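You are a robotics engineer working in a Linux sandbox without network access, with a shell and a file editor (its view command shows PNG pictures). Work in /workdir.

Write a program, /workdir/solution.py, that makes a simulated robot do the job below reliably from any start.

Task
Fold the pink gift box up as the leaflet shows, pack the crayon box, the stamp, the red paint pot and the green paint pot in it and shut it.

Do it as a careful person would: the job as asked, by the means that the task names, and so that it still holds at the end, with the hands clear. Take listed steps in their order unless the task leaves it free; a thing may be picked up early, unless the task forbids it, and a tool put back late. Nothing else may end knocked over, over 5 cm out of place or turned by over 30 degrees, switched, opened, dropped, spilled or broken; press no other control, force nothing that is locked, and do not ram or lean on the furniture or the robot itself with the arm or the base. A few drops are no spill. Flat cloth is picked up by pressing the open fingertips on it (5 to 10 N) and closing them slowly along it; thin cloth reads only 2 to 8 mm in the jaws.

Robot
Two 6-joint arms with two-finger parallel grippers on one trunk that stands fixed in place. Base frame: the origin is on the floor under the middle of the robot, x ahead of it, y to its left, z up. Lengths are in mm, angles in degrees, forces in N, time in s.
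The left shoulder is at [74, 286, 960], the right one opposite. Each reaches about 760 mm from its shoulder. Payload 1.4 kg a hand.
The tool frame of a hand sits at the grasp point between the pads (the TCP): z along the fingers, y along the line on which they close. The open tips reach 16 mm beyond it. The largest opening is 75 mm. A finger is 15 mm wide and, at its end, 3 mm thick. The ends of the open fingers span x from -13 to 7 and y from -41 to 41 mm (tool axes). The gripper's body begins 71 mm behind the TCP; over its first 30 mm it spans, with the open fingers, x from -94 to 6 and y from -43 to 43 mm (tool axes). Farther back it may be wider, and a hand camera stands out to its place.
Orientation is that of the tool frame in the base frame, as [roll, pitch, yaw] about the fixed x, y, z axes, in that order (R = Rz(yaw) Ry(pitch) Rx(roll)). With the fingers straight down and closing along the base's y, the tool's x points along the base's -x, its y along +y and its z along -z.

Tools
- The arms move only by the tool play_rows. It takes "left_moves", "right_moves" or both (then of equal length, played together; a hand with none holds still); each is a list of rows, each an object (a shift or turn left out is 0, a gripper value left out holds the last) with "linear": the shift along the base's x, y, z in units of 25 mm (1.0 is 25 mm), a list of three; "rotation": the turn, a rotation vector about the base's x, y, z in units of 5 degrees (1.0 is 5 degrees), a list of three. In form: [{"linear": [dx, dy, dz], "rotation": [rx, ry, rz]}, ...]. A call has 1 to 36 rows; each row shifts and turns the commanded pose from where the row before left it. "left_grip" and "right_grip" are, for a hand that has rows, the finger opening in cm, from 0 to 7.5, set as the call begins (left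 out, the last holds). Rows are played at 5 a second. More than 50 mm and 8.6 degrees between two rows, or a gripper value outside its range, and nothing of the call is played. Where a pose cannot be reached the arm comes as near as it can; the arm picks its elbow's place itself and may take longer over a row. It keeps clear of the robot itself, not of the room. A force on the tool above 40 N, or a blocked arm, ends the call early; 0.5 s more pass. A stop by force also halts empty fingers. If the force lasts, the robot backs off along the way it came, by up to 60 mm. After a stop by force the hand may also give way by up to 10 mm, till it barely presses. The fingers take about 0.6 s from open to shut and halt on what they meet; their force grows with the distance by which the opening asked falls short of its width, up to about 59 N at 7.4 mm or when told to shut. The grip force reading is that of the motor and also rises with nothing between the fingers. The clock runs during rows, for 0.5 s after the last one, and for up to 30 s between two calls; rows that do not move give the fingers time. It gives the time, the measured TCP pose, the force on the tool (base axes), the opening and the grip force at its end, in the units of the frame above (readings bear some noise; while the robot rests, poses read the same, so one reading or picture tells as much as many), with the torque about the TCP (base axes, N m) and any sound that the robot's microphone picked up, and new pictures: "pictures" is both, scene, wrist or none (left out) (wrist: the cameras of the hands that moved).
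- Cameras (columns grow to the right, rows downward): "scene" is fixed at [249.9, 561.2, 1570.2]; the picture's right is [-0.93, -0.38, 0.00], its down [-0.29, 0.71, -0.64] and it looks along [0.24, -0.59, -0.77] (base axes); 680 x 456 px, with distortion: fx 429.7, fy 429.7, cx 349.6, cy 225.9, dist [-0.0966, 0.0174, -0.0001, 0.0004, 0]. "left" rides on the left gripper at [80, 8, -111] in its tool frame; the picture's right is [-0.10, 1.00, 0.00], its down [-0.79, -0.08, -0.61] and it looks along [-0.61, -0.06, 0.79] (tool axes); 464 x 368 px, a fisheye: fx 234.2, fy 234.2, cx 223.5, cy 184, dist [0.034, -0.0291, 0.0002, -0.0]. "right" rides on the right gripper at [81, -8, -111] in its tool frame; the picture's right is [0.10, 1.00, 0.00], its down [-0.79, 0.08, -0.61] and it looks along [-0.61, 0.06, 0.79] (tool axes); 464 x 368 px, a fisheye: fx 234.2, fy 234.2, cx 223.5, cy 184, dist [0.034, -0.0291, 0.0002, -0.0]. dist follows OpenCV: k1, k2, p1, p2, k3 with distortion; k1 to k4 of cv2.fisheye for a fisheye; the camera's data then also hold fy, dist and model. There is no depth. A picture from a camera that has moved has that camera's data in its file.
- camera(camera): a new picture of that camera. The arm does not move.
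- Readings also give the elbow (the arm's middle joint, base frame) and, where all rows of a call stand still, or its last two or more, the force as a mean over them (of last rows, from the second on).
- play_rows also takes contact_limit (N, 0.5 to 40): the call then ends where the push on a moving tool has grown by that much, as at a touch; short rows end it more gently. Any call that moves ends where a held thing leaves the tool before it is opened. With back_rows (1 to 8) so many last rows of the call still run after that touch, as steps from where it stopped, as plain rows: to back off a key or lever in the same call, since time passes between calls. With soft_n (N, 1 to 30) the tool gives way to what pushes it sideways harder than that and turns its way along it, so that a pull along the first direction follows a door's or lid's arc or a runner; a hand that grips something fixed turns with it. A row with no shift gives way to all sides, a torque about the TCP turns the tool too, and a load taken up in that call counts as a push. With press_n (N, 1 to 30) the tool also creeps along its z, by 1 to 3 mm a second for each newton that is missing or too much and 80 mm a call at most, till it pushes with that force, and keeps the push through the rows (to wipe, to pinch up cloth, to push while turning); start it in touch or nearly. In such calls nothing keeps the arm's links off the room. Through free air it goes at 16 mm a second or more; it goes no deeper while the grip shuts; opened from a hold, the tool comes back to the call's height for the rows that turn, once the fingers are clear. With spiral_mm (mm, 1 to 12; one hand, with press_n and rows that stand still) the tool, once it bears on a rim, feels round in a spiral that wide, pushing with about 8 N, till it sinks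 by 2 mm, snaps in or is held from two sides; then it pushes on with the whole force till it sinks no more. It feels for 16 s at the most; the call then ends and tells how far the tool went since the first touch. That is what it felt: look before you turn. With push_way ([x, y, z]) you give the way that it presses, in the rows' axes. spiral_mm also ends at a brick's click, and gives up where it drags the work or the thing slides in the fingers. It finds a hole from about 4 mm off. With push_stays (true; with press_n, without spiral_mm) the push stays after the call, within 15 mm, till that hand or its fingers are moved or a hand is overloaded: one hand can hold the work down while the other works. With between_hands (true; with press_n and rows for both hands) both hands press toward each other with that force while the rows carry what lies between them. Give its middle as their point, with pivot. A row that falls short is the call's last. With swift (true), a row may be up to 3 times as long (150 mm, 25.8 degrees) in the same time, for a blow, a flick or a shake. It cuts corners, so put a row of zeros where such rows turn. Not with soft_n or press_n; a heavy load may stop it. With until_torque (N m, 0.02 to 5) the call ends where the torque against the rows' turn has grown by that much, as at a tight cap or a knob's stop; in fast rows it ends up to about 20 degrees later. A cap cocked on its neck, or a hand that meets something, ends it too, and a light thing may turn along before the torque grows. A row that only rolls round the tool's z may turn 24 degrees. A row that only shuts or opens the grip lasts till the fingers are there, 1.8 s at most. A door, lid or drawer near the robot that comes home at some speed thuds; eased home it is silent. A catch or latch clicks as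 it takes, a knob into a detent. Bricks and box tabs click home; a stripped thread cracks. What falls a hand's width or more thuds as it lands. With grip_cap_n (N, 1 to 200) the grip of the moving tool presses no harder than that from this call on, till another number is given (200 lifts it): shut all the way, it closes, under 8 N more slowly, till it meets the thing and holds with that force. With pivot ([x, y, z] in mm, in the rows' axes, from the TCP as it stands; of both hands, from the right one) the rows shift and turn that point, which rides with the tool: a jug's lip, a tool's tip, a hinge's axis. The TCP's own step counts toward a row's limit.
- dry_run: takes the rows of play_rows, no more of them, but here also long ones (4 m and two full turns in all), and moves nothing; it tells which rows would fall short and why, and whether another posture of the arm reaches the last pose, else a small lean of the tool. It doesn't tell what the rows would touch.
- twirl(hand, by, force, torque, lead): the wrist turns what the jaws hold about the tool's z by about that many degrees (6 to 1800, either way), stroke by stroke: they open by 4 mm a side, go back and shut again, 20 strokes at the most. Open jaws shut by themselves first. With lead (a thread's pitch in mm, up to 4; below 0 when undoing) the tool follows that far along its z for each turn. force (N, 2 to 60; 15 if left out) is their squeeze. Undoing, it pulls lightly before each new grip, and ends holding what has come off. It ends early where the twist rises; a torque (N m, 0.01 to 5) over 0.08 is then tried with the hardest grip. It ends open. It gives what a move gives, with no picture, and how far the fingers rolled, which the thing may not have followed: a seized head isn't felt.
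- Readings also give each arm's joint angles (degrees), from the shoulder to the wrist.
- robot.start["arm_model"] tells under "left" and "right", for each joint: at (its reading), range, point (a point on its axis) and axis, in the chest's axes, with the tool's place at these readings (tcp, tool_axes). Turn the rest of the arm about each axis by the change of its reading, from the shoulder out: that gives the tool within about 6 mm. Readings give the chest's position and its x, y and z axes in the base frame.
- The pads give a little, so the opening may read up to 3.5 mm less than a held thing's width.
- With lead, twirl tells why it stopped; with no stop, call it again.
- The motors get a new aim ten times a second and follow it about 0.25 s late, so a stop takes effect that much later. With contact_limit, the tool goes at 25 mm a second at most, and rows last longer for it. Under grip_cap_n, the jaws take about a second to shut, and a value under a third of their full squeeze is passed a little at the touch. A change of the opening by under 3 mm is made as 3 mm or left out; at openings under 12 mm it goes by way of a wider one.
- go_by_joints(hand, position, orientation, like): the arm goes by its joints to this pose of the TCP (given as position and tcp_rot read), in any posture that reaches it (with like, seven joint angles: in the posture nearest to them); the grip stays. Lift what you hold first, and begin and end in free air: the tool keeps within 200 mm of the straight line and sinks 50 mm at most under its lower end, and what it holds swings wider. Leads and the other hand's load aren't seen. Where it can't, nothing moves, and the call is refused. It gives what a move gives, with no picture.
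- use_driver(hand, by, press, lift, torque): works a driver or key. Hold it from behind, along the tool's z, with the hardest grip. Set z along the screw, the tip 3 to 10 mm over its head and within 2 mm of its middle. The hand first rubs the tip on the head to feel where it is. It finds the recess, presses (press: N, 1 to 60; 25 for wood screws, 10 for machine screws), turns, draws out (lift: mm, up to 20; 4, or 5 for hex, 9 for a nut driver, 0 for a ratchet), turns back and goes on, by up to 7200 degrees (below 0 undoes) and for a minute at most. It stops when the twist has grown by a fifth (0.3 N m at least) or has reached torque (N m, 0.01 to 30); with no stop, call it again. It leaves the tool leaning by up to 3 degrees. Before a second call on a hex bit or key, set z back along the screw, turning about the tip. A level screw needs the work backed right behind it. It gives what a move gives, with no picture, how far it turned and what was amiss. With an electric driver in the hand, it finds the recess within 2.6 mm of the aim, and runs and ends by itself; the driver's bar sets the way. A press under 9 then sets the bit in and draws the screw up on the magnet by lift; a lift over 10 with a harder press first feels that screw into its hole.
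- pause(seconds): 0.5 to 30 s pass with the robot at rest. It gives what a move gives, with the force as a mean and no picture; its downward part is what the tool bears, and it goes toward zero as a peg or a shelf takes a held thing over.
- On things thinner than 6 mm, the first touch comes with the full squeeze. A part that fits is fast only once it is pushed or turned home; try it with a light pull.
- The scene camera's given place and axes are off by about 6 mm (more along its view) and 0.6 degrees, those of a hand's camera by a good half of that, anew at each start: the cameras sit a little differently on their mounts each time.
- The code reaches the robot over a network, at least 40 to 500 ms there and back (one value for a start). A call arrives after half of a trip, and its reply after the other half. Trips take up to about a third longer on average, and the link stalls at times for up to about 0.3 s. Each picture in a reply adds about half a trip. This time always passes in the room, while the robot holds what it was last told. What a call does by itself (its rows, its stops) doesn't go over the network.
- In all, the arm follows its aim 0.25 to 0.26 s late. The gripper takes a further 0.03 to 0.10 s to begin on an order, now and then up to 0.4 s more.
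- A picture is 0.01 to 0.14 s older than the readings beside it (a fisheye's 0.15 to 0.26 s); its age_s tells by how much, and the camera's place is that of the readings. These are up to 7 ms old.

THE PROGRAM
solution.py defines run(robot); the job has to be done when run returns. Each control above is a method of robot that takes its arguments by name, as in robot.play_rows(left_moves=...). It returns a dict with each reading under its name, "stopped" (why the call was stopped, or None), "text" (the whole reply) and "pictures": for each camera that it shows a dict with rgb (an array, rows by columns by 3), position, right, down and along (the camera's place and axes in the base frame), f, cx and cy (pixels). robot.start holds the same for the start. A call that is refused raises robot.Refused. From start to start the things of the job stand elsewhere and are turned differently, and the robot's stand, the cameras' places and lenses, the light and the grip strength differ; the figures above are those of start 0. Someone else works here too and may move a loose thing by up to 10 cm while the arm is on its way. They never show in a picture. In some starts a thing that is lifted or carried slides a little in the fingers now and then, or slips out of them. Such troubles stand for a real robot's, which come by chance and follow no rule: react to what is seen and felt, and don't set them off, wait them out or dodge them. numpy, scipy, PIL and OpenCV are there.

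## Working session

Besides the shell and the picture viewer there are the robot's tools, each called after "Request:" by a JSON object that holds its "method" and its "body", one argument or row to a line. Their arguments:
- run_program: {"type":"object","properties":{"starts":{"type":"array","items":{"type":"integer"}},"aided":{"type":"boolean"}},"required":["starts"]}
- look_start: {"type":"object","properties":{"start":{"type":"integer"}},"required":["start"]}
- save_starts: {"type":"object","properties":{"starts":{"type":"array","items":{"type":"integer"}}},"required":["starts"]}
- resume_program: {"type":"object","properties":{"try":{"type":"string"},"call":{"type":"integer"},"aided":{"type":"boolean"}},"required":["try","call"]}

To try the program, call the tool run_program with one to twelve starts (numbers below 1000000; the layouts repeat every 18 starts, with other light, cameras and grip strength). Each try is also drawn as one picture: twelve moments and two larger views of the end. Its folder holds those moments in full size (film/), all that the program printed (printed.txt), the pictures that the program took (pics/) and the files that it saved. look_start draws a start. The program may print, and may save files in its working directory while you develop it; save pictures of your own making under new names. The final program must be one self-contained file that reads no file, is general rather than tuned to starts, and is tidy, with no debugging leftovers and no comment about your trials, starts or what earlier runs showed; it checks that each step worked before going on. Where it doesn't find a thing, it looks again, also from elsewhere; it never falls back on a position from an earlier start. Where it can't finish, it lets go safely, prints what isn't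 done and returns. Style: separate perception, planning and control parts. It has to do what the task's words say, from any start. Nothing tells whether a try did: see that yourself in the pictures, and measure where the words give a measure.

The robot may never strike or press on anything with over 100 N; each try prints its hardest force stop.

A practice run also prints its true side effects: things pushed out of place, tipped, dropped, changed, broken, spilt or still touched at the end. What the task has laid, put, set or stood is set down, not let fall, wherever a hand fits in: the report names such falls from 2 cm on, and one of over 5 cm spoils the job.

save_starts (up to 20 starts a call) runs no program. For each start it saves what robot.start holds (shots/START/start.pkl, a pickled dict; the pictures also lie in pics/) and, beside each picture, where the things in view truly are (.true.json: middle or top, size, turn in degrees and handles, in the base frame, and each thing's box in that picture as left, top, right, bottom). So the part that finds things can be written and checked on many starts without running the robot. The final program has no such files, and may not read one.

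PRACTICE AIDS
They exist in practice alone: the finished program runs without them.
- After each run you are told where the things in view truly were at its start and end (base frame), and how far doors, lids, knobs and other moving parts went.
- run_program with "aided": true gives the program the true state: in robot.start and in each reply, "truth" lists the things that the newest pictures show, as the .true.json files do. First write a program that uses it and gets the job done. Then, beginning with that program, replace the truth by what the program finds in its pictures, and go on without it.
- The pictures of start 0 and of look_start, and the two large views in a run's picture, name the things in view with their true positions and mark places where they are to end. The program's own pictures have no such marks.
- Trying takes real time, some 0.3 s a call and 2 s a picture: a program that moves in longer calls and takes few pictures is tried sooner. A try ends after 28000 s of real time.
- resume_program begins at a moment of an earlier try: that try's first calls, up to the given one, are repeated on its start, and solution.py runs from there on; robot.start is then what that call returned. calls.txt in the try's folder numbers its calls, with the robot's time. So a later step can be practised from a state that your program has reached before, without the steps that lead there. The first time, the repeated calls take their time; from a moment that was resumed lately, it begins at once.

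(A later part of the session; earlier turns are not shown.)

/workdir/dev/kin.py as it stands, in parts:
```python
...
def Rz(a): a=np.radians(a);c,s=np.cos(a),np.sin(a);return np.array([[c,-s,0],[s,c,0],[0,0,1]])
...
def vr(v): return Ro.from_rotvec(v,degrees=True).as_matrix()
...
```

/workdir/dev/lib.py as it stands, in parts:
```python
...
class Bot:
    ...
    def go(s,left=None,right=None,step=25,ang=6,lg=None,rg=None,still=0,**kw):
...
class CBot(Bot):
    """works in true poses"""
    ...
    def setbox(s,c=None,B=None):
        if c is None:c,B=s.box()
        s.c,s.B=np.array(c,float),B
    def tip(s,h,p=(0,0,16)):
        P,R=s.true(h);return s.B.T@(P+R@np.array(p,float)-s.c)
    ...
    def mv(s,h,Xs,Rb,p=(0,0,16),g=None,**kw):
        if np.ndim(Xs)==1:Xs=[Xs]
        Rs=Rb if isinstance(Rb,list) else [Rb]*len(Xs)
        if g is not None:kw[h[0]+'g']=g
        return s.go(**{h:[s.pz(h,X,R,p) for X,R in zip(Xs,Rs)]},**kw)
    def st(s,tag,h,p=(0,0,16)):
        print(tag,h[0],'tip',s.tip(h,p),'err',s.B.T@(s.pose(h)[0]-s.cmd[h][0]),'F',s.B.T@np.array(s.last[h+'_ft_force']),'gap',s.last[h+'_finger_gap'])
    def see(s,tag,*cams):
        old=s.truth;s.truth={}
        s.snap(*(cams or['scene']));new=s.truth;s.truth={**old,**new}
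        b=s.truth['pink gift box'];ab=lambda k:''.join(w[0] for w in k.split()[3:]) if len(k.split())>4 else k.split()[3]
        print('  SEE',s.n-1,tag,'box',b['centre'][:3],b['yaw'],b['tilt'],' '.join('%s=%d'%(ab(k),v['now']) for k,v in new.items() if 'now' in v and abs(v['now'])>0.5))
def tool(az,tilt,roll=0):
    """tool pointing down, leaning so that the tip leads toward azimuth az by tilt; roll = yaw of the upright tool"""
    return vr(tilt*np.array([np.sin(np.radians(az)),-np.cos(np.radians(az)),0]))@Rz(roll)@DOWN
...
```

Request:
{"method": "resume_program", "body": {
  "try": "010_start11",
  "call": 6,
  "aided": true
}}

```text
start 11: the program ran to its end; ended at 58 s after 38 calls; force stops 0; side effects: gift box is still touched; picture: runs/011_start11/film.png
truly, at the start (base frame, mm): pink gift box middle [401.0, 124.0, 741.0], turned -179.0 degrees; crayon box middle [475.0, -313.0, 757.0], turned -88.0 degrees; pink gift box inside top [402.0, 122.0, 743.0], turned -179.0 degrees; stamp middle [310.0, -309.0, 758.0], turned -97.0 degrees; red paint pot middle [394.0, -273.0, 763.0], turned -111.0 degrees; green paint pot middle [392.0, -349.0, 763.0], turned -71.0 degrees; pink gift box right back ear middle [295.0, 23.0, 741.0], turned to 0.0 degrees (shut 90.0, open 0.0); pink gift box right side middle [292.0, 122.0, 741.0], turned to 0.0 degrees (shut 90.0, open 0.0); goods board middle [390.0, -311.0, 744.0], turned -91.0 degrees; pink gift box right lid wing middle [307.0, -74.0, 741.0], turned to 0.0 degrees (shut 90.0, open 0.0); pink gift box back wall middle [404.0, 25.0, 741.0], turned to -0.0 degrees (shut 90.0, open 0.0); pink gift box lid flap middle [408.0, -158.0, 741.0], turned to 0.0 degrees (shut 90.0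, open 0.0); pink gift box lid middle [406.0, -69.0, 741.0], turned to 0.0 degrees (shut 90.0, open 0.0); pink gift box right front ear middle [290.0, 223.0, 741.0], turned to -0.0 degrees (shut 90.0, open 0.0); pink gift box front wall middle [399.0, 223.0, 741.0], turned to -0.0 degrees (shut 90.0, open 0.0); pink gift box wall top middle [398.0, 249.0, 741.0], turned to -0.0 degrees (shut 90.0, open 0.0)
truly, at the end (base frame, mm): pink gift box middle [407.0, 127.0, 741.0], turned -180.0 degrees; crayon box middle [475.0, -313.0, 757.0], turned -88.0 degrees; pink gift box inside top [407.0, 126.0, 743.0], turned -180.0 degrees; pink gift box back wall middle [407.0, 28.0, 741.0], turned to 0.0 degrees (shut 90.0, open 0.0); pink gift box right side middle [297.0, 127.0, 742.0], turned to 0.8 degrees (shut 90.0, open 0.0); pink gift box right front ear middle [298.0, 229.0, 742.0], turned to 0.0 degrees (shut 90.0, open 0.0); pink gift box left back ear middle [516.0, 29.0, 742.0], turned to 0.0 degrees (shut 90.0, open 0.0); pink gift box right back ear middle [298.0, 29.0, 742.0], turned to 0.0 degrees (shut 90.0, open 0.0); pink gift box left side middle [516.0, 127.0, 742.0], turned to 0.0 degrees (shut 90.0, open 0.0); pink gift box lid middle [407.0, -66.0, 741.0], turned to -0.0 degrees (shut 90.0, open 0.0); pink gift box front wall middle [407.0, 227.0, 742.0], turned to 0.0 degrees (shut 90.0, open 0.0); pink gift box wall top middle [407.0, 253.0, 742.0], turned to -0.0 degrees (shut 90.0, open 0.0); pink gift box left lid wing middle [506.0, -69.0, 742.0], turned to 0.0 degrees (shut 90.0, open 0.0); pink gift box inner wall middle [407.0, 278.0, 742.0], turned to -0.0 degrees (shut 90.0, open 0.0); pink gift box right lid wing middle [308.0, -69.0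, 742.0], turned to 0.0 degrees (shut 90.0, open 0.0); pink gift box left front ear middle [516.0, 229.0, 742.0], turned to -0.0 degrees (shut 90.0, open 0.0)
truly, parts that move: pink gift box right back ear turns from 90 (shut) to 0 (open) degrees: 0 at the start, 0 to 0 on the way, 0 at the end; pink gift box right side turns from 90 (shut) to 0 (open) degrees: 0 at the start, 0 to 1 on the way, 0.8 at the end; pink gift box right lid wing turns from 90 (shut) to 0 (open) degrees: 0 at the start, 0 to 0 on the way, 0 at the end; pink gift box back wall turns from 90 (shut) to 0 (open) degrees: -0 at the start, -0 to -0 on the way, 0 at the end; pink gift box lid flap turns from 90 (shut) to 0 (open) degrees: 0 at the start, 0 to 0 on the way, 0 at the end; pink gift box lid turns from 90 (shut) to 0 (open) degrees: 0 at the start, 0 to 0 on the way, -0 at the end; pink gift box right front ear turns from 90 (shut) to 0 (open) degrees: -0 at the start, -0 to -0 on the way, 0 at the end; pink gift box front wall turns from 90 (shut) to 0 (open) degrees: -0 at the start, -0 to -0 on the way, 0 at the end
[1.  0.  0.2]
 l tip [-134.7   48.4    4.3] err [ 1.8 -1.1  2. ] F [-0.3  0.1  1.3] gap 74.8
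   PRESS None ["left joints allow a turn about the tool's z of: [70.0, -180.0]"]
 l tip [-135.3   49.     2.1] err [0. 0. 0.] F [ 0.1 -0.4  0.5] gap 74.8
 l tip [-131.9   50.     1.8] err [-1.8  1.6 -0.9] F [-2.6  0.3 -0.4] gap 74.8
 l tip [-131.8   50.6    1.2] err [-5.8  2.1 -2.3] F [-3.   0.4  1.8] gap 74.8
 l tip [-129.7   51.2    1.5] err [-9.5  3.1 -3.2] F [-2.7  1.3  0.6] gap 74.8
 l tip [-128.    52.8    1.5] err [-11.9   4.9  -3.9] F [-4.3  1.   1.7] gap 74.8
  SEE 0 push box [404.0, 126.0, 741.0] -179.0 0 
 l tip [-127.5   53.8    2.2] err [-11.5   5.4  -5.9] F [-1.8 -0.3  0.6] gap 74.8
  SEE 1 up box [405.0, 126.0, 741.0] -180.0 0 
 l tip [-127.4   53.7    3.6] err [-11.6   5.1  -7.6] F [-0.4  0.3 -1.2] gap 74.8
  SEE 2 up box [405.0, 126.0, 741.0] -180.0 0 rs=1
 l tip [-120.6   49.2    8.9] err [-6.1  1.3 -4.5] F [-1.  -0.3 -0.5] gap 74.8
  SEE 3 up box [405.0, 126.0, 741.0] -180.0 0 rs=0
 l tip [-118.1   47.7   11.4] err [-4.3 -0.1 -4.4] F [ 0.1  0.9 -2.3] gap 74.8
  SEE 4 up box [405.0, 126.0, 741.0] -180.0 0 rs=0
  SEE 5 up box [405.0, 126.0, 741.0] -180.0 0 rs=0
  SEE 6 rel box [405.0, 126.0, 741.0] -180.0 0 rs=0
[0.9 0.  0.5]
 l tip [-137.8   50.1    3.2] err [-0.8  0.1  0. ] F [-0.  -0.4  3.6] gap 74.8
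   PRESS None ["left joints allow a turn about the tool's z of: [50.0, -30.0]"]
 l tip [-138.    50.3    2.2] err [0. 0. 0.] F [-1.   1.2  4.1] gap 74.6
 l tip [-136.9   51.3    2.3] err [-4.   1.1 -0.3] F [-4.7 -0.1  6.6] gap 74.8
 l tip [-136.6   51.9    2.3] err [-7.8  1.4 -1.2] F [-6.3 -0.7  9.5] gap 74.8
 l tip [-136.5   52.4    2. ] err [-11.5   1.8  -1.9] F [-7.5  0.2 11. ] gap 74.8
 l tip [-132.2   51.7    2.2] err [-12.7   1.9  -2.4] F [-8.2  0.1 12.4] gap 74.8
  SEE 7 push box [406.0, 127.0, 741.0] -180.0 0 rs=0
 l tip [-132.1   51.5    2.4] err [-12.8   1.9  -5.2] F [-6.7 -2.2  7.8] gap 74.8
  SEE 8 up box [406.0, 127.0, 741.0] -180.0 0 rs=0
 l tip [-130.1   52.3    3.5] err [-11.5   2.8  -7.2] F [-3.  -0.7  2.6] gap 74.8
  SEE 9 up box [406.0, 127.0, 741.0] -180.0 0 rs=0
 l tip [-129.5   52.8    4.2] err [-11.2   3.3  -9.5] F [-2.5 -1.3 -2.5] gap 74.8
  SEE 10 up box [406.0, 127.0, 741.0] -180.0 0 rs=0
 l tip [-124.2   51.5    8.6] err [-6.4  1.9 -6.8] F [-0.3 -1.1 -3. ] gap 74.8
  SEE 11 up box [407.0, 127.0, 741.0] -180.0 0 rs=0
  SEE 12 up box [407.0, 127.0, 741.0] -180.0 0 rs=0
  SEE 13 rel box [407.0, 127.0, 741.0] -180.0 0 rs=0
```

```bash
cd /workdir; cat > solution.py <<'E'
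import sys,os,time
sys.path.insert(0,'/workdir/dev')
from lib import *
def run(robot):
    b=CBot(robot,600);b.setbox([402,124.3,740],Rz(1.25))
    b.rel('right',[0,0,-10])
    p=(0,-37.5,16);RL=tool(0,12,-90)
    b.mv('left',[-135,45,20],RL,p,g=75)
    b.mv('left',[-136,45,1],RL,p,still=1);b.st('','left',p)
    b.rel('left',[[10,0,0],[15,-4,0]],step=5);b.st('push','left',p)
    b.rel('left',[0,0,22],step=11);b.st('lift','left',p);b.see('up','left')
    b.mv('left',[-146,45,20],RL,p);b.see('rel','left');b.setbox()
    # pinch
    g=62;pi=(0,g/2,16);R0=tool(180,2.5,-90)
    b.mv('left',[-73,50,15],R0,pi,g=g);b.mv('left',[-73,50,3],R0,pi,still=1);b.st('','left',pi)
    b.mv('left',[-73,50,-3],R0,pi,still=1);b.st('in','left',pi);b.st('out','left',(0,-g/2,16))
    b.rel('right',[0,0,70])
    b.rel('left',[0,0,0],lg=54,still=2);g=b.last['left_finger_gap'];b.st('in','left',(0,g/2,16));b.st('out','left',(0,-g/2,16));print(b.last['left_gripper_force']);b.see('sq','left')
    pi=(0,27,16)
    b.mv('left',[-77,50,-3],tool(180,18,-90),pi,g=49,ang=6);g=b.last['left_finger_gap'];b.st('in','left',(0,g/2,16));b.st('out','left',(0,-g/2,16));b.see('rot','left')
    b.see('rot','right')
E
timeout 60 python3 dev/mock.py 11 | grep -i 'unreach\|DONE\|Error'
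```

```text
UNREACHABLE right [ 290.7 -266.1 1071.1] [ 6.8  4.5 78.8 96.7 89.6  6.8]
   mock: unreachable right [ 291. -266. 1048.] [ 7.  3. 86. 91. 90.  7.]
   mock: unreachable right [ 291. -266. 1071.] [ 7.  4. 79. 97. 90.  7.]
MOCK DONE calls 17 t 14.8
```

Request:
{"method": "resume_program", "body": {
  "try": "010_start11",
  "call": 6,
  "aided": true
}}

```text
start 11: the program ran to its end; ended at 36 s after 17 calls; force stops 0; side effects: gift box is still touched; picture: runs/012_start11/film.png
truly, at the start (base frame, mm): pink gift box middle [401.0, 124.0, 741.0], turned -179.0 degrees; crayon box middle [475.0, -313.0, 757.0], turned -88.0 degrees; pink gift box inside top [402.0, 122.0, 743.0], turned -179.0 degrees; stamp middle [310.0, -309.0, 758.0], turned -97.0 degrees; red paint pot middle [394.0, -273.0, 763.0], turned -111.0 degrees; green paint pot middle [392.0, -349.0, 763.0], turned -71.0 degrees; pink gift box right back ear middle [295.0, 23.0, 741.0], turned to 0.0 degrees (shut 90.0, open 0.0); pink gift box right side middle [292.0, 122.0, 741.0], turned to 0.0 degrees (shut 90.0, open 0.0); goods board middle [390.0, -311.0, 744.0], turned -91.0 degrees; pink gift box right lid wing middle [307.0, -74.0, 741.0], turned to 0.0 degrees (shut 90.0, open 0.0); pink gift box back wall middle [404.0, 25.0, 741.0], turned to -0.0 degrees (shut 90.0, open 0.0); pink gift box lid flap middle [408.0, -158.0, 741.0], turned to 0.0 degrees (shut 90.0, open 0.0); pink gift box lid middle [406.0, -69.0, 741.0], turned to 0.0 degrees (shut 90.0, open 0.0); pink gift box right front ear middle [290.0, 223.0, 741.0], turned to -0.0 degrees (shut 90.0, open 0.0); pink gift box front wall middle [399.0, 223.0, 741.0], turned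 to -0.0 degrees (shut 90.0, open 0.0); pink gift box wall top middle [398.0, 249.0, 741.0], turned to -0.0 degrees (shut 90.0, open 0.0)
truly, at the end (base frame, mm): pink gift box middle [402.0, 126.0, 741.0], turned -179.0 degrees; crayon box middle [475.0, -313.0, 757.0], turned -88.0 degrees; pink gift box inside top [402.0, 124.0, 743.0], turned -179.0 degrees; stamp middle [310.0, -309.0, 758.0], turned -97.0 degrees; green paint pot middle [392.0, -349.0, 763.0], turned -71.0 degrees; pink gift box back wall middle [405.0, 27.0, 742.0], turned to 0.0 degrees (shut 90.0, open 0.0); pink gift box right side middle [293.0, 124.0, 742.0], turned to 1.3 degrees (shut 90.0, open 0.0); pink gift box right front ear middle [291.0, 225.0, 742.0], turned to 0.0 degrees (shut 90.0, open 0.0); pink gift box front wall middle [400.0, 225.0, 742.0], turned to 0.0 degrees (shut 90.0, open 0.0); pink gift box right back ear middle [296.0, 25.0, 742.0], turned to 0.0 degrees (shut 90.0, open 0.0); pink gift box left back ear middle [514.0, 30.0, 742.0], turned to 0.0 degrees (shut 90.0, open 0.0); pink gift box lid middle [407.0, -67.0, 742.0], turned to -0.0 degrees (shut 90.0, open 0.0); pink gift box wall top middle [400.0, 251.0, 742.0], turned to -0.0 degrees (shut 90.0, open 0.0); pink gift box left side middle [512.0, 129.0, 742.0], turned to 0.0 degrees (shut 90.0, open 0.0); pink gift box inner wall middle [399.0, 277.0, 742.0], turned to -0.0 degrees (shut 90.0, open 0.0); pink gift box right lid wing middle [308.0, -72.0, 741.0], turned to -0.0 degrees (shut 90.0, open 0.0)
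truly, parts that move: pink gift box right back ear turns from 90 (shut) to 0 (open) degrees: 0 at the start, 0 to 0 on the way, 0 at the end; pink gift box right side turns from 90 (shut) to 0 (open) degrees: 0 at the start, 0 to 1.3 on the way, 1.3 at the end; pink gift box right lid wing turns from 90 (shut) to 0 (open) degrees: 0 at the start, 0 to 0 on the way, -0 at the end; pink gift box back wall turns from 90 (shut) to 0 (open) degrees: -0 at the start, -0 to -0 on the way, 0 at the end; pink gift box lid flap turns from 90 (shut) to 0 (open) degrees: 0 at the start, 0 to 0 on the way, 0 at the end; pink gift box lid turns from 90 (shut) to 0 (open) degrees: 0 at the start, 0 to 0 on the way, -0 at the end; pink gift box right front ear turns from 90 (shut) to 0 (open) degrees: -0 at the start, -0 to -0 on the way, 0 at the end; pink gift box front wall turns from 90 (shut) to 0 (open) degrees: -0 at the start, -0 to -0 on the way, 0 at the end
 l tip [-134.1   44.8    3.4] err [1.4 0.2 3.2] F [-0.7 -0.6  2.2] gap 74.8
push l tip [-130.    48.     1.4] err [-17.    6.9  -2.2] F [-4.8  1.8  4. ] gap 74.8
lift l tip [-115.7   37.4   20.6] err [-3.6 -2.3 -1.9] F [-0.7 -0.8 -1.4] gap 74.8
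  SEE 0 up box [403.0, 125.0, 741.0] -179.0 0 rs=1
  SEE 1 rel box [403.0, 126.0, 741.0] -179.0 0 rs=1
 l tip [-71.8  49.5   5.9] err [ 1.2 -0.9  2.6] F [-0.2 -0.8  1.9] gap 61.6
in l tip [-71.4  49.3   3.7] err [ 1.5 -0.9  6.4] F [-2.3  1.1  4.6] gap 61.6
out l tip [-133.4   49.2    5.5] err [ 1.5 -0.9  6.4] F [-2.3  1.1  4.6] gap 61.6
in l tip [-74.5  48.8   3.6] err [ 2.7 -1.3  6.5] F [-0.2 -2.1  5.3] gap 53.6
out l tip [-128.1   48.8    5.1] err [ 2.7 -1.3  6.5] F [-0.2 -2.1  5.3] gap 53.6
0.0
  SEE 2 sq box [403.0, 126.0, 741.0] -179.0 0 rs=1
STOP None ['left hand out of reach, approached as far as the arm can: row 1 (row 1: the arm would meet the other arm; short by 1.0 mm and 3.0 degrees)']
in l tip [-75.7  49.    3.7] err [0. 0. 0.] F [-2.2  0.9  3.7] gap 49.4
out l tip [-125.    48.8    6.9] err [0. 0. 0.] F [-2.2  0.9  3.7] gap 49.4
  SEE 3 rot box [402.0, 126.0, 741.0] -179.0 0 rs=1
  SEE 4 rot box [402.0, 126.0, 741.0] -179.0 0 rs=1
```

```bash
cd /workdir; cat >> dev/lib.py <<'E'
def _both(s,tag,h):
    g=s.last[h+'_finger_gap']/2
    print(tag,'y+',s.tip(h,(0,g,16)),'y-',s.tip(h,(0,-g,16)),'F',s.B.T@np.array(s.last[h+'_ft_force']),'gap',2*g,'gf',s.last[h+'_gripper_force'])
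CBot.both=_both
E
cat > solution.py <<'E'
import sys,os,time
sys.path.insert(0,'/workdir/dev')
from lib import *
def run(robot):
    b=CBot(robot,600);b.setbox([401.3,124,740],Rz(1.25))
    g=64;pi=(0,g/2,16);R0=tool(0,4,-90)
    b.mv('left',[[-71,20,100],[-71,20,10]],R0,pi,g=g);b.mv('left',[-71,20,3],R0,pi,still=1);b.both('','left')
    b.mv('left',[-71,20,-6],R0,pi,still=1);b.both('press','left')
    for g in(59,55):
        b.rel('left',[0,0,0],lg=g,still=1);b.both('sq','left');b.see('sq','left')
    pi=(0,27,16)
    b.mv('left',[-76,20,-7],tool(180,12,-90),pi,g=50,ang=8);b.both('rot','left');b.see('rot','left')
    b.mv('left',[-76,20,-7],tool(180,24,-90),pi,g=45,ang=8);b.both('rot','left');b.see('rot','left')
E
timeout 60 python3 dev/mock.py 11 | grep -i 'unreach\|DONE\|Error'
```

```text
MOCK DONE calls 11 t 9.900000000000002
```

Request:
{"method": "run_program", "body": {
  "starts": [11],
  "aided": true
}}

```text
start 11: the program ran to its end; ended at 15 s after 11 calls; force stops 0; side effects: gift box is still touched; picture: runs/013_start11/film.png
truly, at the start (base frame, mm): pink gift box middle [401.0, 124.0, 741.0], turned -179.0 degrees; crayon box middle [475.0, -313.0, 757.0], turned -88.0 degrees; pink gift box inside top [402.0, 122.0, 743.0], turned -179.0 degrees; stamp middle [310.0, -309.0, 758.0], turned -97.0 degrees; red paint pot middle [394.0, -273.0, 763.0], turned -111.0 degrees; green paint pot middle [392.0, -349.0, 763.0], turned -71.0 degrees; pink gift box right back ear middle [295.0, 23.0, 741.0], turned to 0.0 degrees (shut 90.0, open 0.0); pink gift box right side middle [292.0, 122.0, 741.0], turned to 0.0 degrees (shut 90.0, open 0.0); goods board middle [390.0, -311.0, 744.0], turned -91.0 degrees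; pink gift box right lid wing middle [307.0, -74.0, 741.0], turned to 0.0 degrees (shut 90.0, open 0.0); pink gift box back wall middle [404.0, 25.0, 741.0], turned to -0.0 degrees (shut 90.0, open 0.0); pink gift box lid flap middle [408.0, -158.0, 741.0], turned to 0.0 degrees (shut 90.0, open 0.0); pink gift box lid middle [406.0, -69.0, 741.0], turned to 0.0 degrees (shut 90.0, open 0.0); pink gift box right front ear middle [290.0, 223.0, 741.0], turned to -0.0 degrees (shut 90.0, open 0.0); pink gift box front wall middle [399.0, 223.0, 741.0], turned to -0.0 degrees (shut 90.0, open 0.0); pink gift box wall top middle [398.0, 249.0, 741.0], turned to -0.0 degrees (shut 90.0, open 0.0)
truly, at the end (base frame, mm): pink gift box middle [401.0, 124.0, 741.0], turned -179.0 degrees; crayon box middle [475.0, -313.0, 757.0], turned -88.0 degrees; pink gift box inside top [401.0, 122.0, 743.0], turned -179.0 degrees; stamp middle [310.0, -309.0, 758.0], turned -97.0 degrees; red paint pot middle [394.0, -273.0, 763.0], turned -111.0 degrees; green paint pot middle [392.0, -349.0, 763.0], turned -71.0 degrees; pink gift box right side middle [292.0, 121.0, 742.0], turned to 0.0 degrees (shut 90.0, open 0.0); pink gift box right front ear middle [290.0, 223.0, 742.0], turned to 0.0 degrees (shut 90.0, open 0.0); pink gift box right back ear middle [295.0, 23.0, 742.0], turned to 0.0 degrees (shut 90.0, open 0.0); pink gift box front wall middle [399.0, 223.0, 742.0], turned to 0.0 degrees (shut 90.0, open 0.0); pink gift box wall top middle [398.0, 249.0, 742.0], turned to -0.0 degrees (shut 90.0, open 0.0); pink gift box back wall middle [404.0, 25.0, 742.0], turned to 0.0 degrees (shut 90.0, open 0.0); pink gift box inner wall middle [398.0, 275.0, 742.0], turned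 to -0.0 degrees (shut 90.0, open 0.0); pink gift box left side middle [510.0, 126.0, 742.0], turned to 0.0 degrees (shut 90.0, open 0.0); pink gift box right lid wing middle [307.0, -74.0, 742.0], turned to 0.0 degrees (shut 90.0, open 0.0); pink gift box left front ear middle [508.0, 228.0, 742.0], turned to 0.0 degrees (shut 90.0, open 0.0)
truly, parts that move: pink gift box right back ear turns from 90 (shut) to 0 (open) degrees: 0 at the start, 0 to 0 on the way, 0 at the end; pink gift box right side turns from 90 (shut) to 0 (open) degrees: 0 at the start, 0 to 0 on the way, 0 at the end; pink gift box right lid wing turns from 90 (shut) to 0 (open) degrees: 0 at the start, 0 to 0 on the way, 0 at the end; pink gift box back wall turns from 90 (shut) to 0 (open) degrees: -0 at the start, -0 to -0 on the way, 0 at the end; pink gift box lid flap turns from 90 (shut) to 0 (open) degrees: 0 at the start, 0 to 0 on the way, 0 at the end; pink gift box lid turns from 90 (shut) to 0 (open) degrees: 0 at the start, 0 to 0 on the way, 0 at the end; pink gift box right front ear turns from 90 (shut) to 0 (open) degrees: -0 at the start, -0 to -0 on the way, 0 at the end; pink gift box front wall turns from 90 (shut) to 0 (open) degrees: -0 at the start, -0 to -0 on the way, 0 at the end
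 y+ [-70.4  18.1   5.4] y- [-134.3   17.9    0.8] F [ 1.2 -1.1  6.3] gap 64.0 gf 0.1
press y+ [-70.4  18.    4.9] y- [-134.2   17.9    0.3] F [-1.7  2.6 11.1] gap 64.0 gf 0.0
sq y+ [-74.3  18.2   4.1] y- [-133.3   18.1    0.3] F [-0.8  0.4 10.6] gap 59.2 gf 0.1
  SEE 0 sq box [401.0, 124.0, 741.0] -179.0 0 
sq y+ [-76.7  18.6   4. ] y- [-131.6   18.3    0.5] F [-0.1  1.5  8.6] gap 55.0 gf 0.1
  SEE 1 sq box [401.0, 124.0, 741.0] -179.0 0 
rot y+ [-79.2  18.1   3.6] y- [-128.    17.9   13.7] F [-1.4 -3.4  4.2] gap 49.8 gf 0.0
  SEE 2 rot box [402.0, 124.0, 741.0] -179.0 0 
rot y+ [-80.4  18.3   4.3] y- [-121.4   18.1   22.2] F [-3.9  1.6  4. ] gap 44.8 gf 0.1
  SEE 3 rot box [401.0, 124.0, 741.0] -179.0 0
```

```bash
cd /workdir; cat >> dev/lib.py <<'E'
def _turn(s,h,w,p,d=(0,0,0),**kw):
    P,R=s.cmd[h];Q=vr(s.B@np.array(w,float));T=P+R@np.array(p,float)
    return s.go(**{h:(T+Q@(P-T)+s.B@np.array(d,float),Q@R)},**kw)
CBot.turn=_turn
E
cat > solution.py <<'E'
import sys,os,time
sys.path.insert(0,'/workdir/dev')
from lib import *
def run(robot):
    b=CBot(robot,600);b.setbox([401.3,124,740],Rz(1.25));h='left'
    g=66;pi=(0,g/2,16);R0=tool(0,1,-90)
    b.mv(h,[[-69,20,100],[-69,20,10]],R0,pi,g=g);b.mv(h,[-69,20,3],R0,pi,still=1);b.both('',h)
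    for i in range(2):b.rel(h,[0,0,-7],still=1);b.both('press',h)
    for i in range(3):
        d=b.tip(h,pi)[2]-b.tip(h,(0,-g/2,16))[2]
        b.turn(h,[0,-np.degrees((2.5-d)/g),0],pi,still=1);b.both('level',h)
    for g in(61,57,53):
        b.rel(h,[0,0,0],lg=g,still=1);b.both('sq',h);b.see('sq',h)
    for g in(50,47,44):
        b.turn(h,[0,6,0],(0,g/2,16),lg=g,ang=6);b.both('rot',h);b.see('rot',h)
E
timeout 60 python3 dev/mock.py 11 | grep -i 'unreach\|DONE\|Error'
```

```text
MOCK DONE calls 19 t 14.900000000000004
```

Request:
{"method": "run_program", "body": {
  "starts": [11],
  "aided": true
}}

```text
start 11: the program ran to its end; ended at 24 s after 19 calls; force stops 0; side effects: gift box is still touched; picture: runs/014_start11/film.png
truly, at the start (base frame, mm): pink gift box middle [401.0, 124.0, 741.0], turned -179.0 degrees; crayon box middle [475.0, -313.0, 757.0], turned -88.0 degrees; pink gift box inside top [402.0, 122.0, 743.0], turned -179.0 degrees; stamp middle [310.0, -309.0, 758.0], turned -97.0 degrees; red paint pot middle [394.0, -273.0, 763.0], turned -111.0 degrees; green paint pot middle [392.0, -349.0, 763.0], turned -71.0 degrees; pink gift box right back ear middle [295.0, 23.0, 741.0], turned to 0.0 degrees (shut 90.0, open 0.0); pink gift box right side middle [292.0, 122.0, 741.0], turned to 0.0 degrees (shut 90.0, open 0.0); goods board middle [390.0, -311.0, 744.0], turned -91.0 degrees; pink gift box right lid wing middle [307.0, -74.0, 741.0], turned to 0.0 degrees (shut 90.0, open 0.0); pink gift box back wall middle [404.0, 25.0, 741.0], turned to -0.0 degrees (shut 90.0, open 0.0); pink gift box lid flap middle [408.0, -158.0, 741.0], turned to 0.0 degrees (shut 90.0, open 0.0); pink gift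 box lid middle [406.0, -69.0, 741.0], turned to 0.0 degrees (shut 90.0, open 0.0); pink gift box right front ear middle [290.0, 223.0, 741.0], turned to -0.0 degrees (shut 90.0, open 0.0); pink gift box front wall middle [399.0, 223.0, 741.0], turned to -0.0 degrees (shut 90.0, open 0.0); pink gift box wall top middle [398.0, 249.0, 741.0], turned to -0.0 degrees (shut 90.0, open 0.0)
truly, at the end (base frame, mm): pink gift box middle [407.0, 123.0, 741.0], turned -179.0 degrees; crayon box middle [475.0, -313.0, 757.0], turned -88.0 degrees; pink gift box inside top [407.0, 121.0, 743.0], turned -179.0 degrees; stamp middle [310.0, -309.0, 758.0], turned -97.0 degrees; red paint pot middle [394.0, -273.0, 763.0], turned -111.0 degrees; green paint pot middle [392.0, -349.0, 763.0], turned -71.0 degrees; pink gift box right side middle [298.0, 121.0, 742.0], turned to 0.0 degrees (shut 90.0, open 0.0); pink gift box right front ear middle [297.0, 223.0, 742.0], turned to -0.0 degrees (shut 90.0, open 0.0); pink gift box right back ear middle [300.0, 23.0, 742.0], turned to 0.0 degrees (shut 90.0, open 0.0); pink gift box front wall middle [406.0, 222.0, 742.0], turned to 0.0 degrees (shut 90.0, open 0.0); pink gift box wall top middle [406.0, 248.0, 742.0], turned to -0.0 degrees (shut 90.0, open 0.0); pink gift box back wall middle [409.0, 24.0, 742.0], turned to 0.0 degrees (shut 90.0, open 0.0); pink gift box inner wall middle [405.0, 274.0, 742.0], turned to -0.0 degrees (shut 90.0, open 0.0); pink gift box left side middle [517.0, 125.0, 742.0], turned to 0.0 degrees (shut 90.0, open 0.0); pink gift box right lid wing middle [311.0, -75.0, 742.0], turned to 0.0 degrees (shut 90.0, open 0.0); pink gift box left front ear middle [515.0, 226.0, 742.0], turned to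 -0.0 degrees (shut 90.0, open 0.0)
truly, parts that move: pink gift box right back ear turns from 90 (shut) to 0 (open) degrees: 0 at the start, 0 to 0 on the way, 0 at the end; pink gift box right side turns from 90 (shut) to 0 (open) degrees: 0 at the start, 0 to 7.7 on the way, 0 at the end; pink gift box right lid wing turns from 90 (shut) to 0 (open) degrees: 0 at the start, 0 to 0 on the way, 0 at the end; pink gift box back wall turns from 90 (shut) to 0 (open) degrees: -0 at the start, -0 to 0.1 on the way, 0 at the end; pink gift box lid flap turns from 90 (shut) to 0 (open) degrees: 0 at the start, 0 to 0 on the way, 0 at the end; pink gift box lid turns from 90 (shut) to 0 (open) degrees: 0 at the start, 0 to 0 on the way, 0 at the end; pink gift box right front ear turns from 90 (shut) to 0 (open) degrees: -0 at the start, -0 to -0 on the way, -0 at the end; pink gift box front wall turns from 90 (shut) to 0 (open) degrees: -0 at the start, -0 to 0.1 on the way, 0 at the end
 y+ [-68.8  19.3   4.3] y- [-134.8   19.1    2.9] F [ 0.2 -0.4  2.3] gap 66.0 gf 0.1
press y+ [-68.5  19.6   3.4] y- [-134.2   19.4    1.9] F [-3.   0.8  7.9] gap 65.8 gf 0.0
press y+ [-69.5  19.5   2.7] y- [-135.1   19.4    1.3] F [-3.1  1.6 12. ] gap 65.6 gf 0.2
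level y+ [-69.1  19.8   2.9] y- [-134.7   19.5    0.6] F [-3.7 -0.  12. ] gap 65.6 gf 0.1
level y+ [-68.6  19.9   2.7] y- [-134.5   20.    -0.3] F [-2.3 -0.6 13.2] gap 66.0 gf 0.1
level y+ [-69.1  19.8   2.6] y- [-134.6   19.9   -0. ] F [-3.8  0.3 11.1] gap 65.6 gf 0.0
sq y+ [-69.4  19.5   2.7] y- [-131.3   19.6   -0.2] F [-2.  -0.9 12.1] gap 62.0 gf 6.4
  SEE 0 sq box [401.0, 124.0, 741.0] -179.0 0 
sq y+ [-72.1  19.7   2.7] y- [-129.7   19.8    0.2] F [-4.  -0.6 11.4] gap 57.6 gf 4.1
  SEE 1 sq box [403.0, 124.0, 741.0] -179.0 0 rs=0
sq y+ [-74.5  19.5   2.8] y- [-128.    19.5    0.4] F [-2.6 -1.2 11.4] gap 53.6 gf 4.2
  SEE 2 sq box [405.0, 123.0, 741.0] -179.0 0 rs=0
rot y+ [-75.4  19.3   2.5] y- [-127.1   19.1    5.5] F [-4.   0.3  9.9] gap 51.8 gf 6.7
  SEE 3 rot box [405.0, 123.0, 741.0] -179.0 0 rs=7
rot y+ [-77.5  18.5   3.2] y- [-123.5   18.    11. ] F [-2.5  0.4  8.6] gap 46.6 gf 0.1
  SEE 4 rot box [408.0, 123.0, 741.0] -179.0 0 
rot y+ [-79.4  18.7   3.6] y- [-121.2   18.1   15.2] F [-3.2  1.6  5.3] gap 43.4 gf 0.0
  SEE 5 rot box [407.0, 123.0, 741.0] -179.0 0
```

```bash
cd /workdir; cat > solution.py <<'E'
import sys,os,time
sys.path.insert(0,'/workdir/dev')
from lib import *
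def run(robot):
    b=CBot(robot,600);b.setbox([401.3,124,740],Rz(1.25));h='left'
    g=75;pi=(0,g/2,16);R0=tool(0,1,-90)
    b.mv(h,[[-60,20,100],[-60,20,10]],R0,pi,g=g);b.mv(h,[-60,20,3],R0,pi,still=1);b.both('',h)
    for i in range(3):b.rel(h,[0,0,-11],still=1);b.both('press',h)
    for i in range(2):
        d=b.tip(h,pi)[2]-b.tip(h,(0,-g/2,16))[2]
        b.turn(h,[0,-np.degrees((2.3-d)/g),0],pi,still=1);b.both('level',h)
    b.rel(h,[0,0,0],lg=0,grip_cap_n=7.5,still=4);b.both('sq',h);b.see('sq',h)
    for i in range(7):
        g=b.last['left_finger_gap']
        b.turn(h,[0,4,0],(0,g/2,16),ang=6);b.both('rot',h);b.see('rot',h)
        if b.last['left_finger_gap']<10:break
E
timeout 60 python3 dev/mock.py 11 | grep -i 'unreach\|DONE\|Error'
```

```text
MOCK DONE calls 11 t 11.900000000000002
```

Request:
{"method": "run_program", "body": {
  "starts": [11],
  "aided": true
}}

```text
start 11: the program ran to its end; ended at 29 s after 19 calls; force stops 0; side effects: gift box is still touched; picture: runs/015_start11/film.png
truly, at the start (base frame, mm): pink gift box middle [401.0, 124.0, 741.0], turned -179.0 degrees; crayon box middle [475.0, -313.0, 757.0], turned -88.0 degrees; pink gift box inside top [402.0, 122.0, 743.0], turned -179.0 degrees; stamp middle [310.0, -309.0, 758.0], turned -97.0 degrees; red paint pot middle [394.0, -273.0, 763.0], turned -111.0 degrees; green paint pot middle [392.0, -349.0, 763.0], turned -71.0 degrees; pink gift box right back ear middle [295.0, 23.0, 741.0], turned to 0.0 degrees (shut 90.0, open 0.0); pink gift box right side middle [292.0, 122.0, 741.0], turned to 0.0 degrees (shut 90.0, open 0.0); goods board middle [390.0, -311.0, 744.0], turned -91.0 degrees; pink gift box right lid wing middle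 [307.0, -74.0, 741.0], turned to 0.0 degrees (shut 90.0, open 0.0); pink gift box back wall middle [404.0, 25.0, 741.0], turned to -0.0 degrees (shut 90.0, open 0.0); pink gift box lid flap middle [408.0, -158.0, 741.0], turned to 0.0 degrees (shut 90.0, open 0.0); pink gift box lid middle [406.0, -69.0, 741.0], turned to 0.0 degrees (shut 90.0, open 0.0); pink gift box right front ear middle [290.0, 223.0, 741.0], turned to -0.0 degrees (shut 90.0, open 0.0); pink gift box front wall middle [399.0, 223.0, 741.0], turned to -0.0 degrees (shut 90.0, open 0.0); pink gift box wall top middle [398.0, 249.0, 741.0], turned to -0.0 degrees (shut 90.0, open 0.0)
truly, at the end (base frame, mm): pink gift box middle [390.0, 123.0, 741.0], turned -177.0 degrees; crayon box middle [475.0, -313.0, 757.0], turned -88.0 degrees; pink gift box inside top [390.0, 121.0, 743.0], turned -177.0 degrees; stamp middle [310.0, -309.0, 758.0], turned -97.0 degrees; red paint pot middle [394.0, -273.0, 763.0], turned -111.0 degrees; green paint pot middle [392.0, -349.0, 763.0], turned -71.0 degrees; pink gift box right side middle [281.0, 118.0, 742.0], turned to 0.0 degrees (shut 90.0, open 0.0); pink gift box right front ear middle [276.0, 220.0, 742.0], turned to 0.0 degrees (shut 90.0, open 0.0); pink gift box front wall middle [385.0, 222.0, 742.0], turned to 0.0 degrees (shut 90.0, open 0.0); pink gift box wall top middle [384.0, 248.0, 742.0], turned to -0.0 degrees (shut 90.0, open 0.0); pink gift box right back ear middle [286.0, 20.0, 742.0], turned to 0.0 degrees (shut 90.0, open 0.0); pink gift box back wall middle [395.0, 24.0, 742.0], turned to 0.0 degrees (shut 90.0, open 0.0); pink gift box inner wall middle [383.0, 274.0, 742.0], turned to -0.0 degrees (shut 90.0, open 0.0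); pink gift box left side middle [499.0, 128.0, 742.0], turned to 0.0 degrees (shut 90.0, open 0.0); pink gift box left front ear middle [494.0, 230.0, 742.0], turned to 0.0 degrees (shut 90.0, open 0.0); pink gift box left back ear middle [503.0, 30.0, 742.0], turned to 0.0 degrees (shut 90.0, open 0.0)
truly, parts that move: pink gift box right back ear turns from 90 (shut) to 0 (open) degrees: 0 at the start, 0 to 0 on the way, 0 at the end; pink gift box right side turns from 90 (shut) to 0 (open) degrees: 0 at the start, 0 to 12.2 on the way, 0 at the end; pink gift box right lid wing turns from 90 (shut) to 0 (open) degrees: 0 at the start, 0 to 0 on the way, 0 at the end; pink gift box back wall turns from 90 (shut) to 0 (open) degrees: -0 at the start, -0 to -0 on the way, 0 at the end; pink gift box lid flap turns from 90 (shut) to 0 (open) degrees: 0 at the start, 0 to 0 on the way, 0 at the end; pink gift box lid turns from 90 (shut) to 0 (open) degrees: 0 at the start, 0 to 0 on the way, 0 at the end; pink gift box right front ear turns from 90 (shut) to 0 (open) degrees: -0 at the start, -0 to -0 on the way, 0 at the end; pink gift box front wall turns from 90 (shut) to 0 (open) degrees: -0 at the start, -0 to -0 on the way, 0 at the end
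 y+ [-60.   18.9   3.9] y- [-135.    18.8    2.5] F [ 0.3 -0.3  1.4] gap 75.0 gf 0.1
press y+ [-59.6  18.8   3.5] y- [-134.3   18.7    2. ] F [-3.   0.3 10. ] gap 74.8 gf 0.0
press y+ [-59.3  18.8   2.1] y- [-133.7   18.7    0.1] F [-6.4  0.9 17.9] gap 74.4 gf 0.1
press y+ [-59.7  18.9   0.8] y- [-134.4   18.9   -1.9] F [-7.5  0.8 26.3] gap 74.8 gf 0.1
level y+ [-59.1  18.4   1.1] y- [-133.9   18.4   -1.7] F [-7.8  1.2 26.9] gap 74.8 gf 0.1
level y+ [-59.2  19.    1. ] y- [-133.5   18.9   -1.3] F [-7.8 -0.5 24.1] gap 74.4 gf 0.0
sq y+ [-58.   18.5   1.5] y- [-129.6   18.5   -0.8] F [-6.2 -1.2 24.9] gap 71.6 gf 6.3
  SEE 0 sq box [402.0, 124.0, 741.0] -179.0 0 
rot y+ [-58.4  18.9   1.5] y- [-129.5   18.7    3.3] F [-5.8 -4.4 24. ] gap 71.2 gf 5.3
  SEE 1 rot box [402.0, 124.0, 741.0] -179.0 0 rs=5
rot y+ [-58.1  18.2   1.5] y- [-128.6   18.1    8.6] F [-6.5 -0.5 19.7] gap 70.8 gf 3.4
  SEE 2 rot box [403.0, 124.0, 741.0] -179.0 0 rs=12
rot y+ [-61.1  16.7   1.6] y- [-109.5   16.1    9.2] F [ 1.8 -2.  17.4] gap 49.0 gf 0.0
  SEE 3 rot box [399.0, 124.0, 741.0] -178.0 0 
rot y+ [-67.5  14.7   1.8] y- [-90.6  14.5   6.6] F [-2.   2.8 16.6] gap 23.6 gf 0.1
  SEE 4 rot box [395.0, 123.0, 741.0] -178.0 0 
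rot y+ [-75.   14.9   2.4] y- [-75.   14.9   2.4] F [-0.1  1.7 12.2] gap 0.0 gf 3.0
  SEE 5 rot box [390.0, 123.0, 741.0] -177.0 0
```

```bash
cd /workdir; ls; ls dev runs; cat solution.py
```

```text
dev
pics
runs
shots
solution.py
start0
dev:
__pycache__
cal11.pkl
calib.py
cam.py
fit.py
kin.py
lib.py
mock.py
mont.py

runs:
002_start17
003_start17
004_start11
005_start29
006_start11
007_start11
008_start11
009_start11
010_start11
011_start11
012_start11
013_start11
014_start11
015_start11
import sys,os,time
sys.path.insert(0,'/workdir/dev')
from lib import *
def run(robot):
    b=CBot(robot,600);b.setbox([401.3,124,740],Rz(1.25));h='left'
    g=75;pi=(0,g/2,16);R0=tool(0,1,-90)
    b.mv(h,[[-60,20,100],[-60,20,10]],R0,pi,g=g);b.mv(h,[-60,20,3],R0,pi,still=1);b.both('',h)
    for i in range(3):b.rel(h,[0,0,-11],still=1);b.both('press',h)
    for i in range(2):
        d=b.tip(h,pi)[2]-b.tip(h,(0,-g/2,16))[2]
        b.turn(h,[0,-np.degrees((2.3-d)/g),0],pi,still=1);b.both('level',h)
    b.rel(h,[0,0,0],lg=0,grip_cap_n=7.5,still=4);b.both('sq',h);b.see('sq',h)
    for i in range(7):
        g=b.last['left_finger_gap']
        b.turn(h,[0,4,0],(0,g/2,16),ang=6);b.both('rot',h);b.see('rot',h)
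        if b.last['left_finger_gap']<10:break
```

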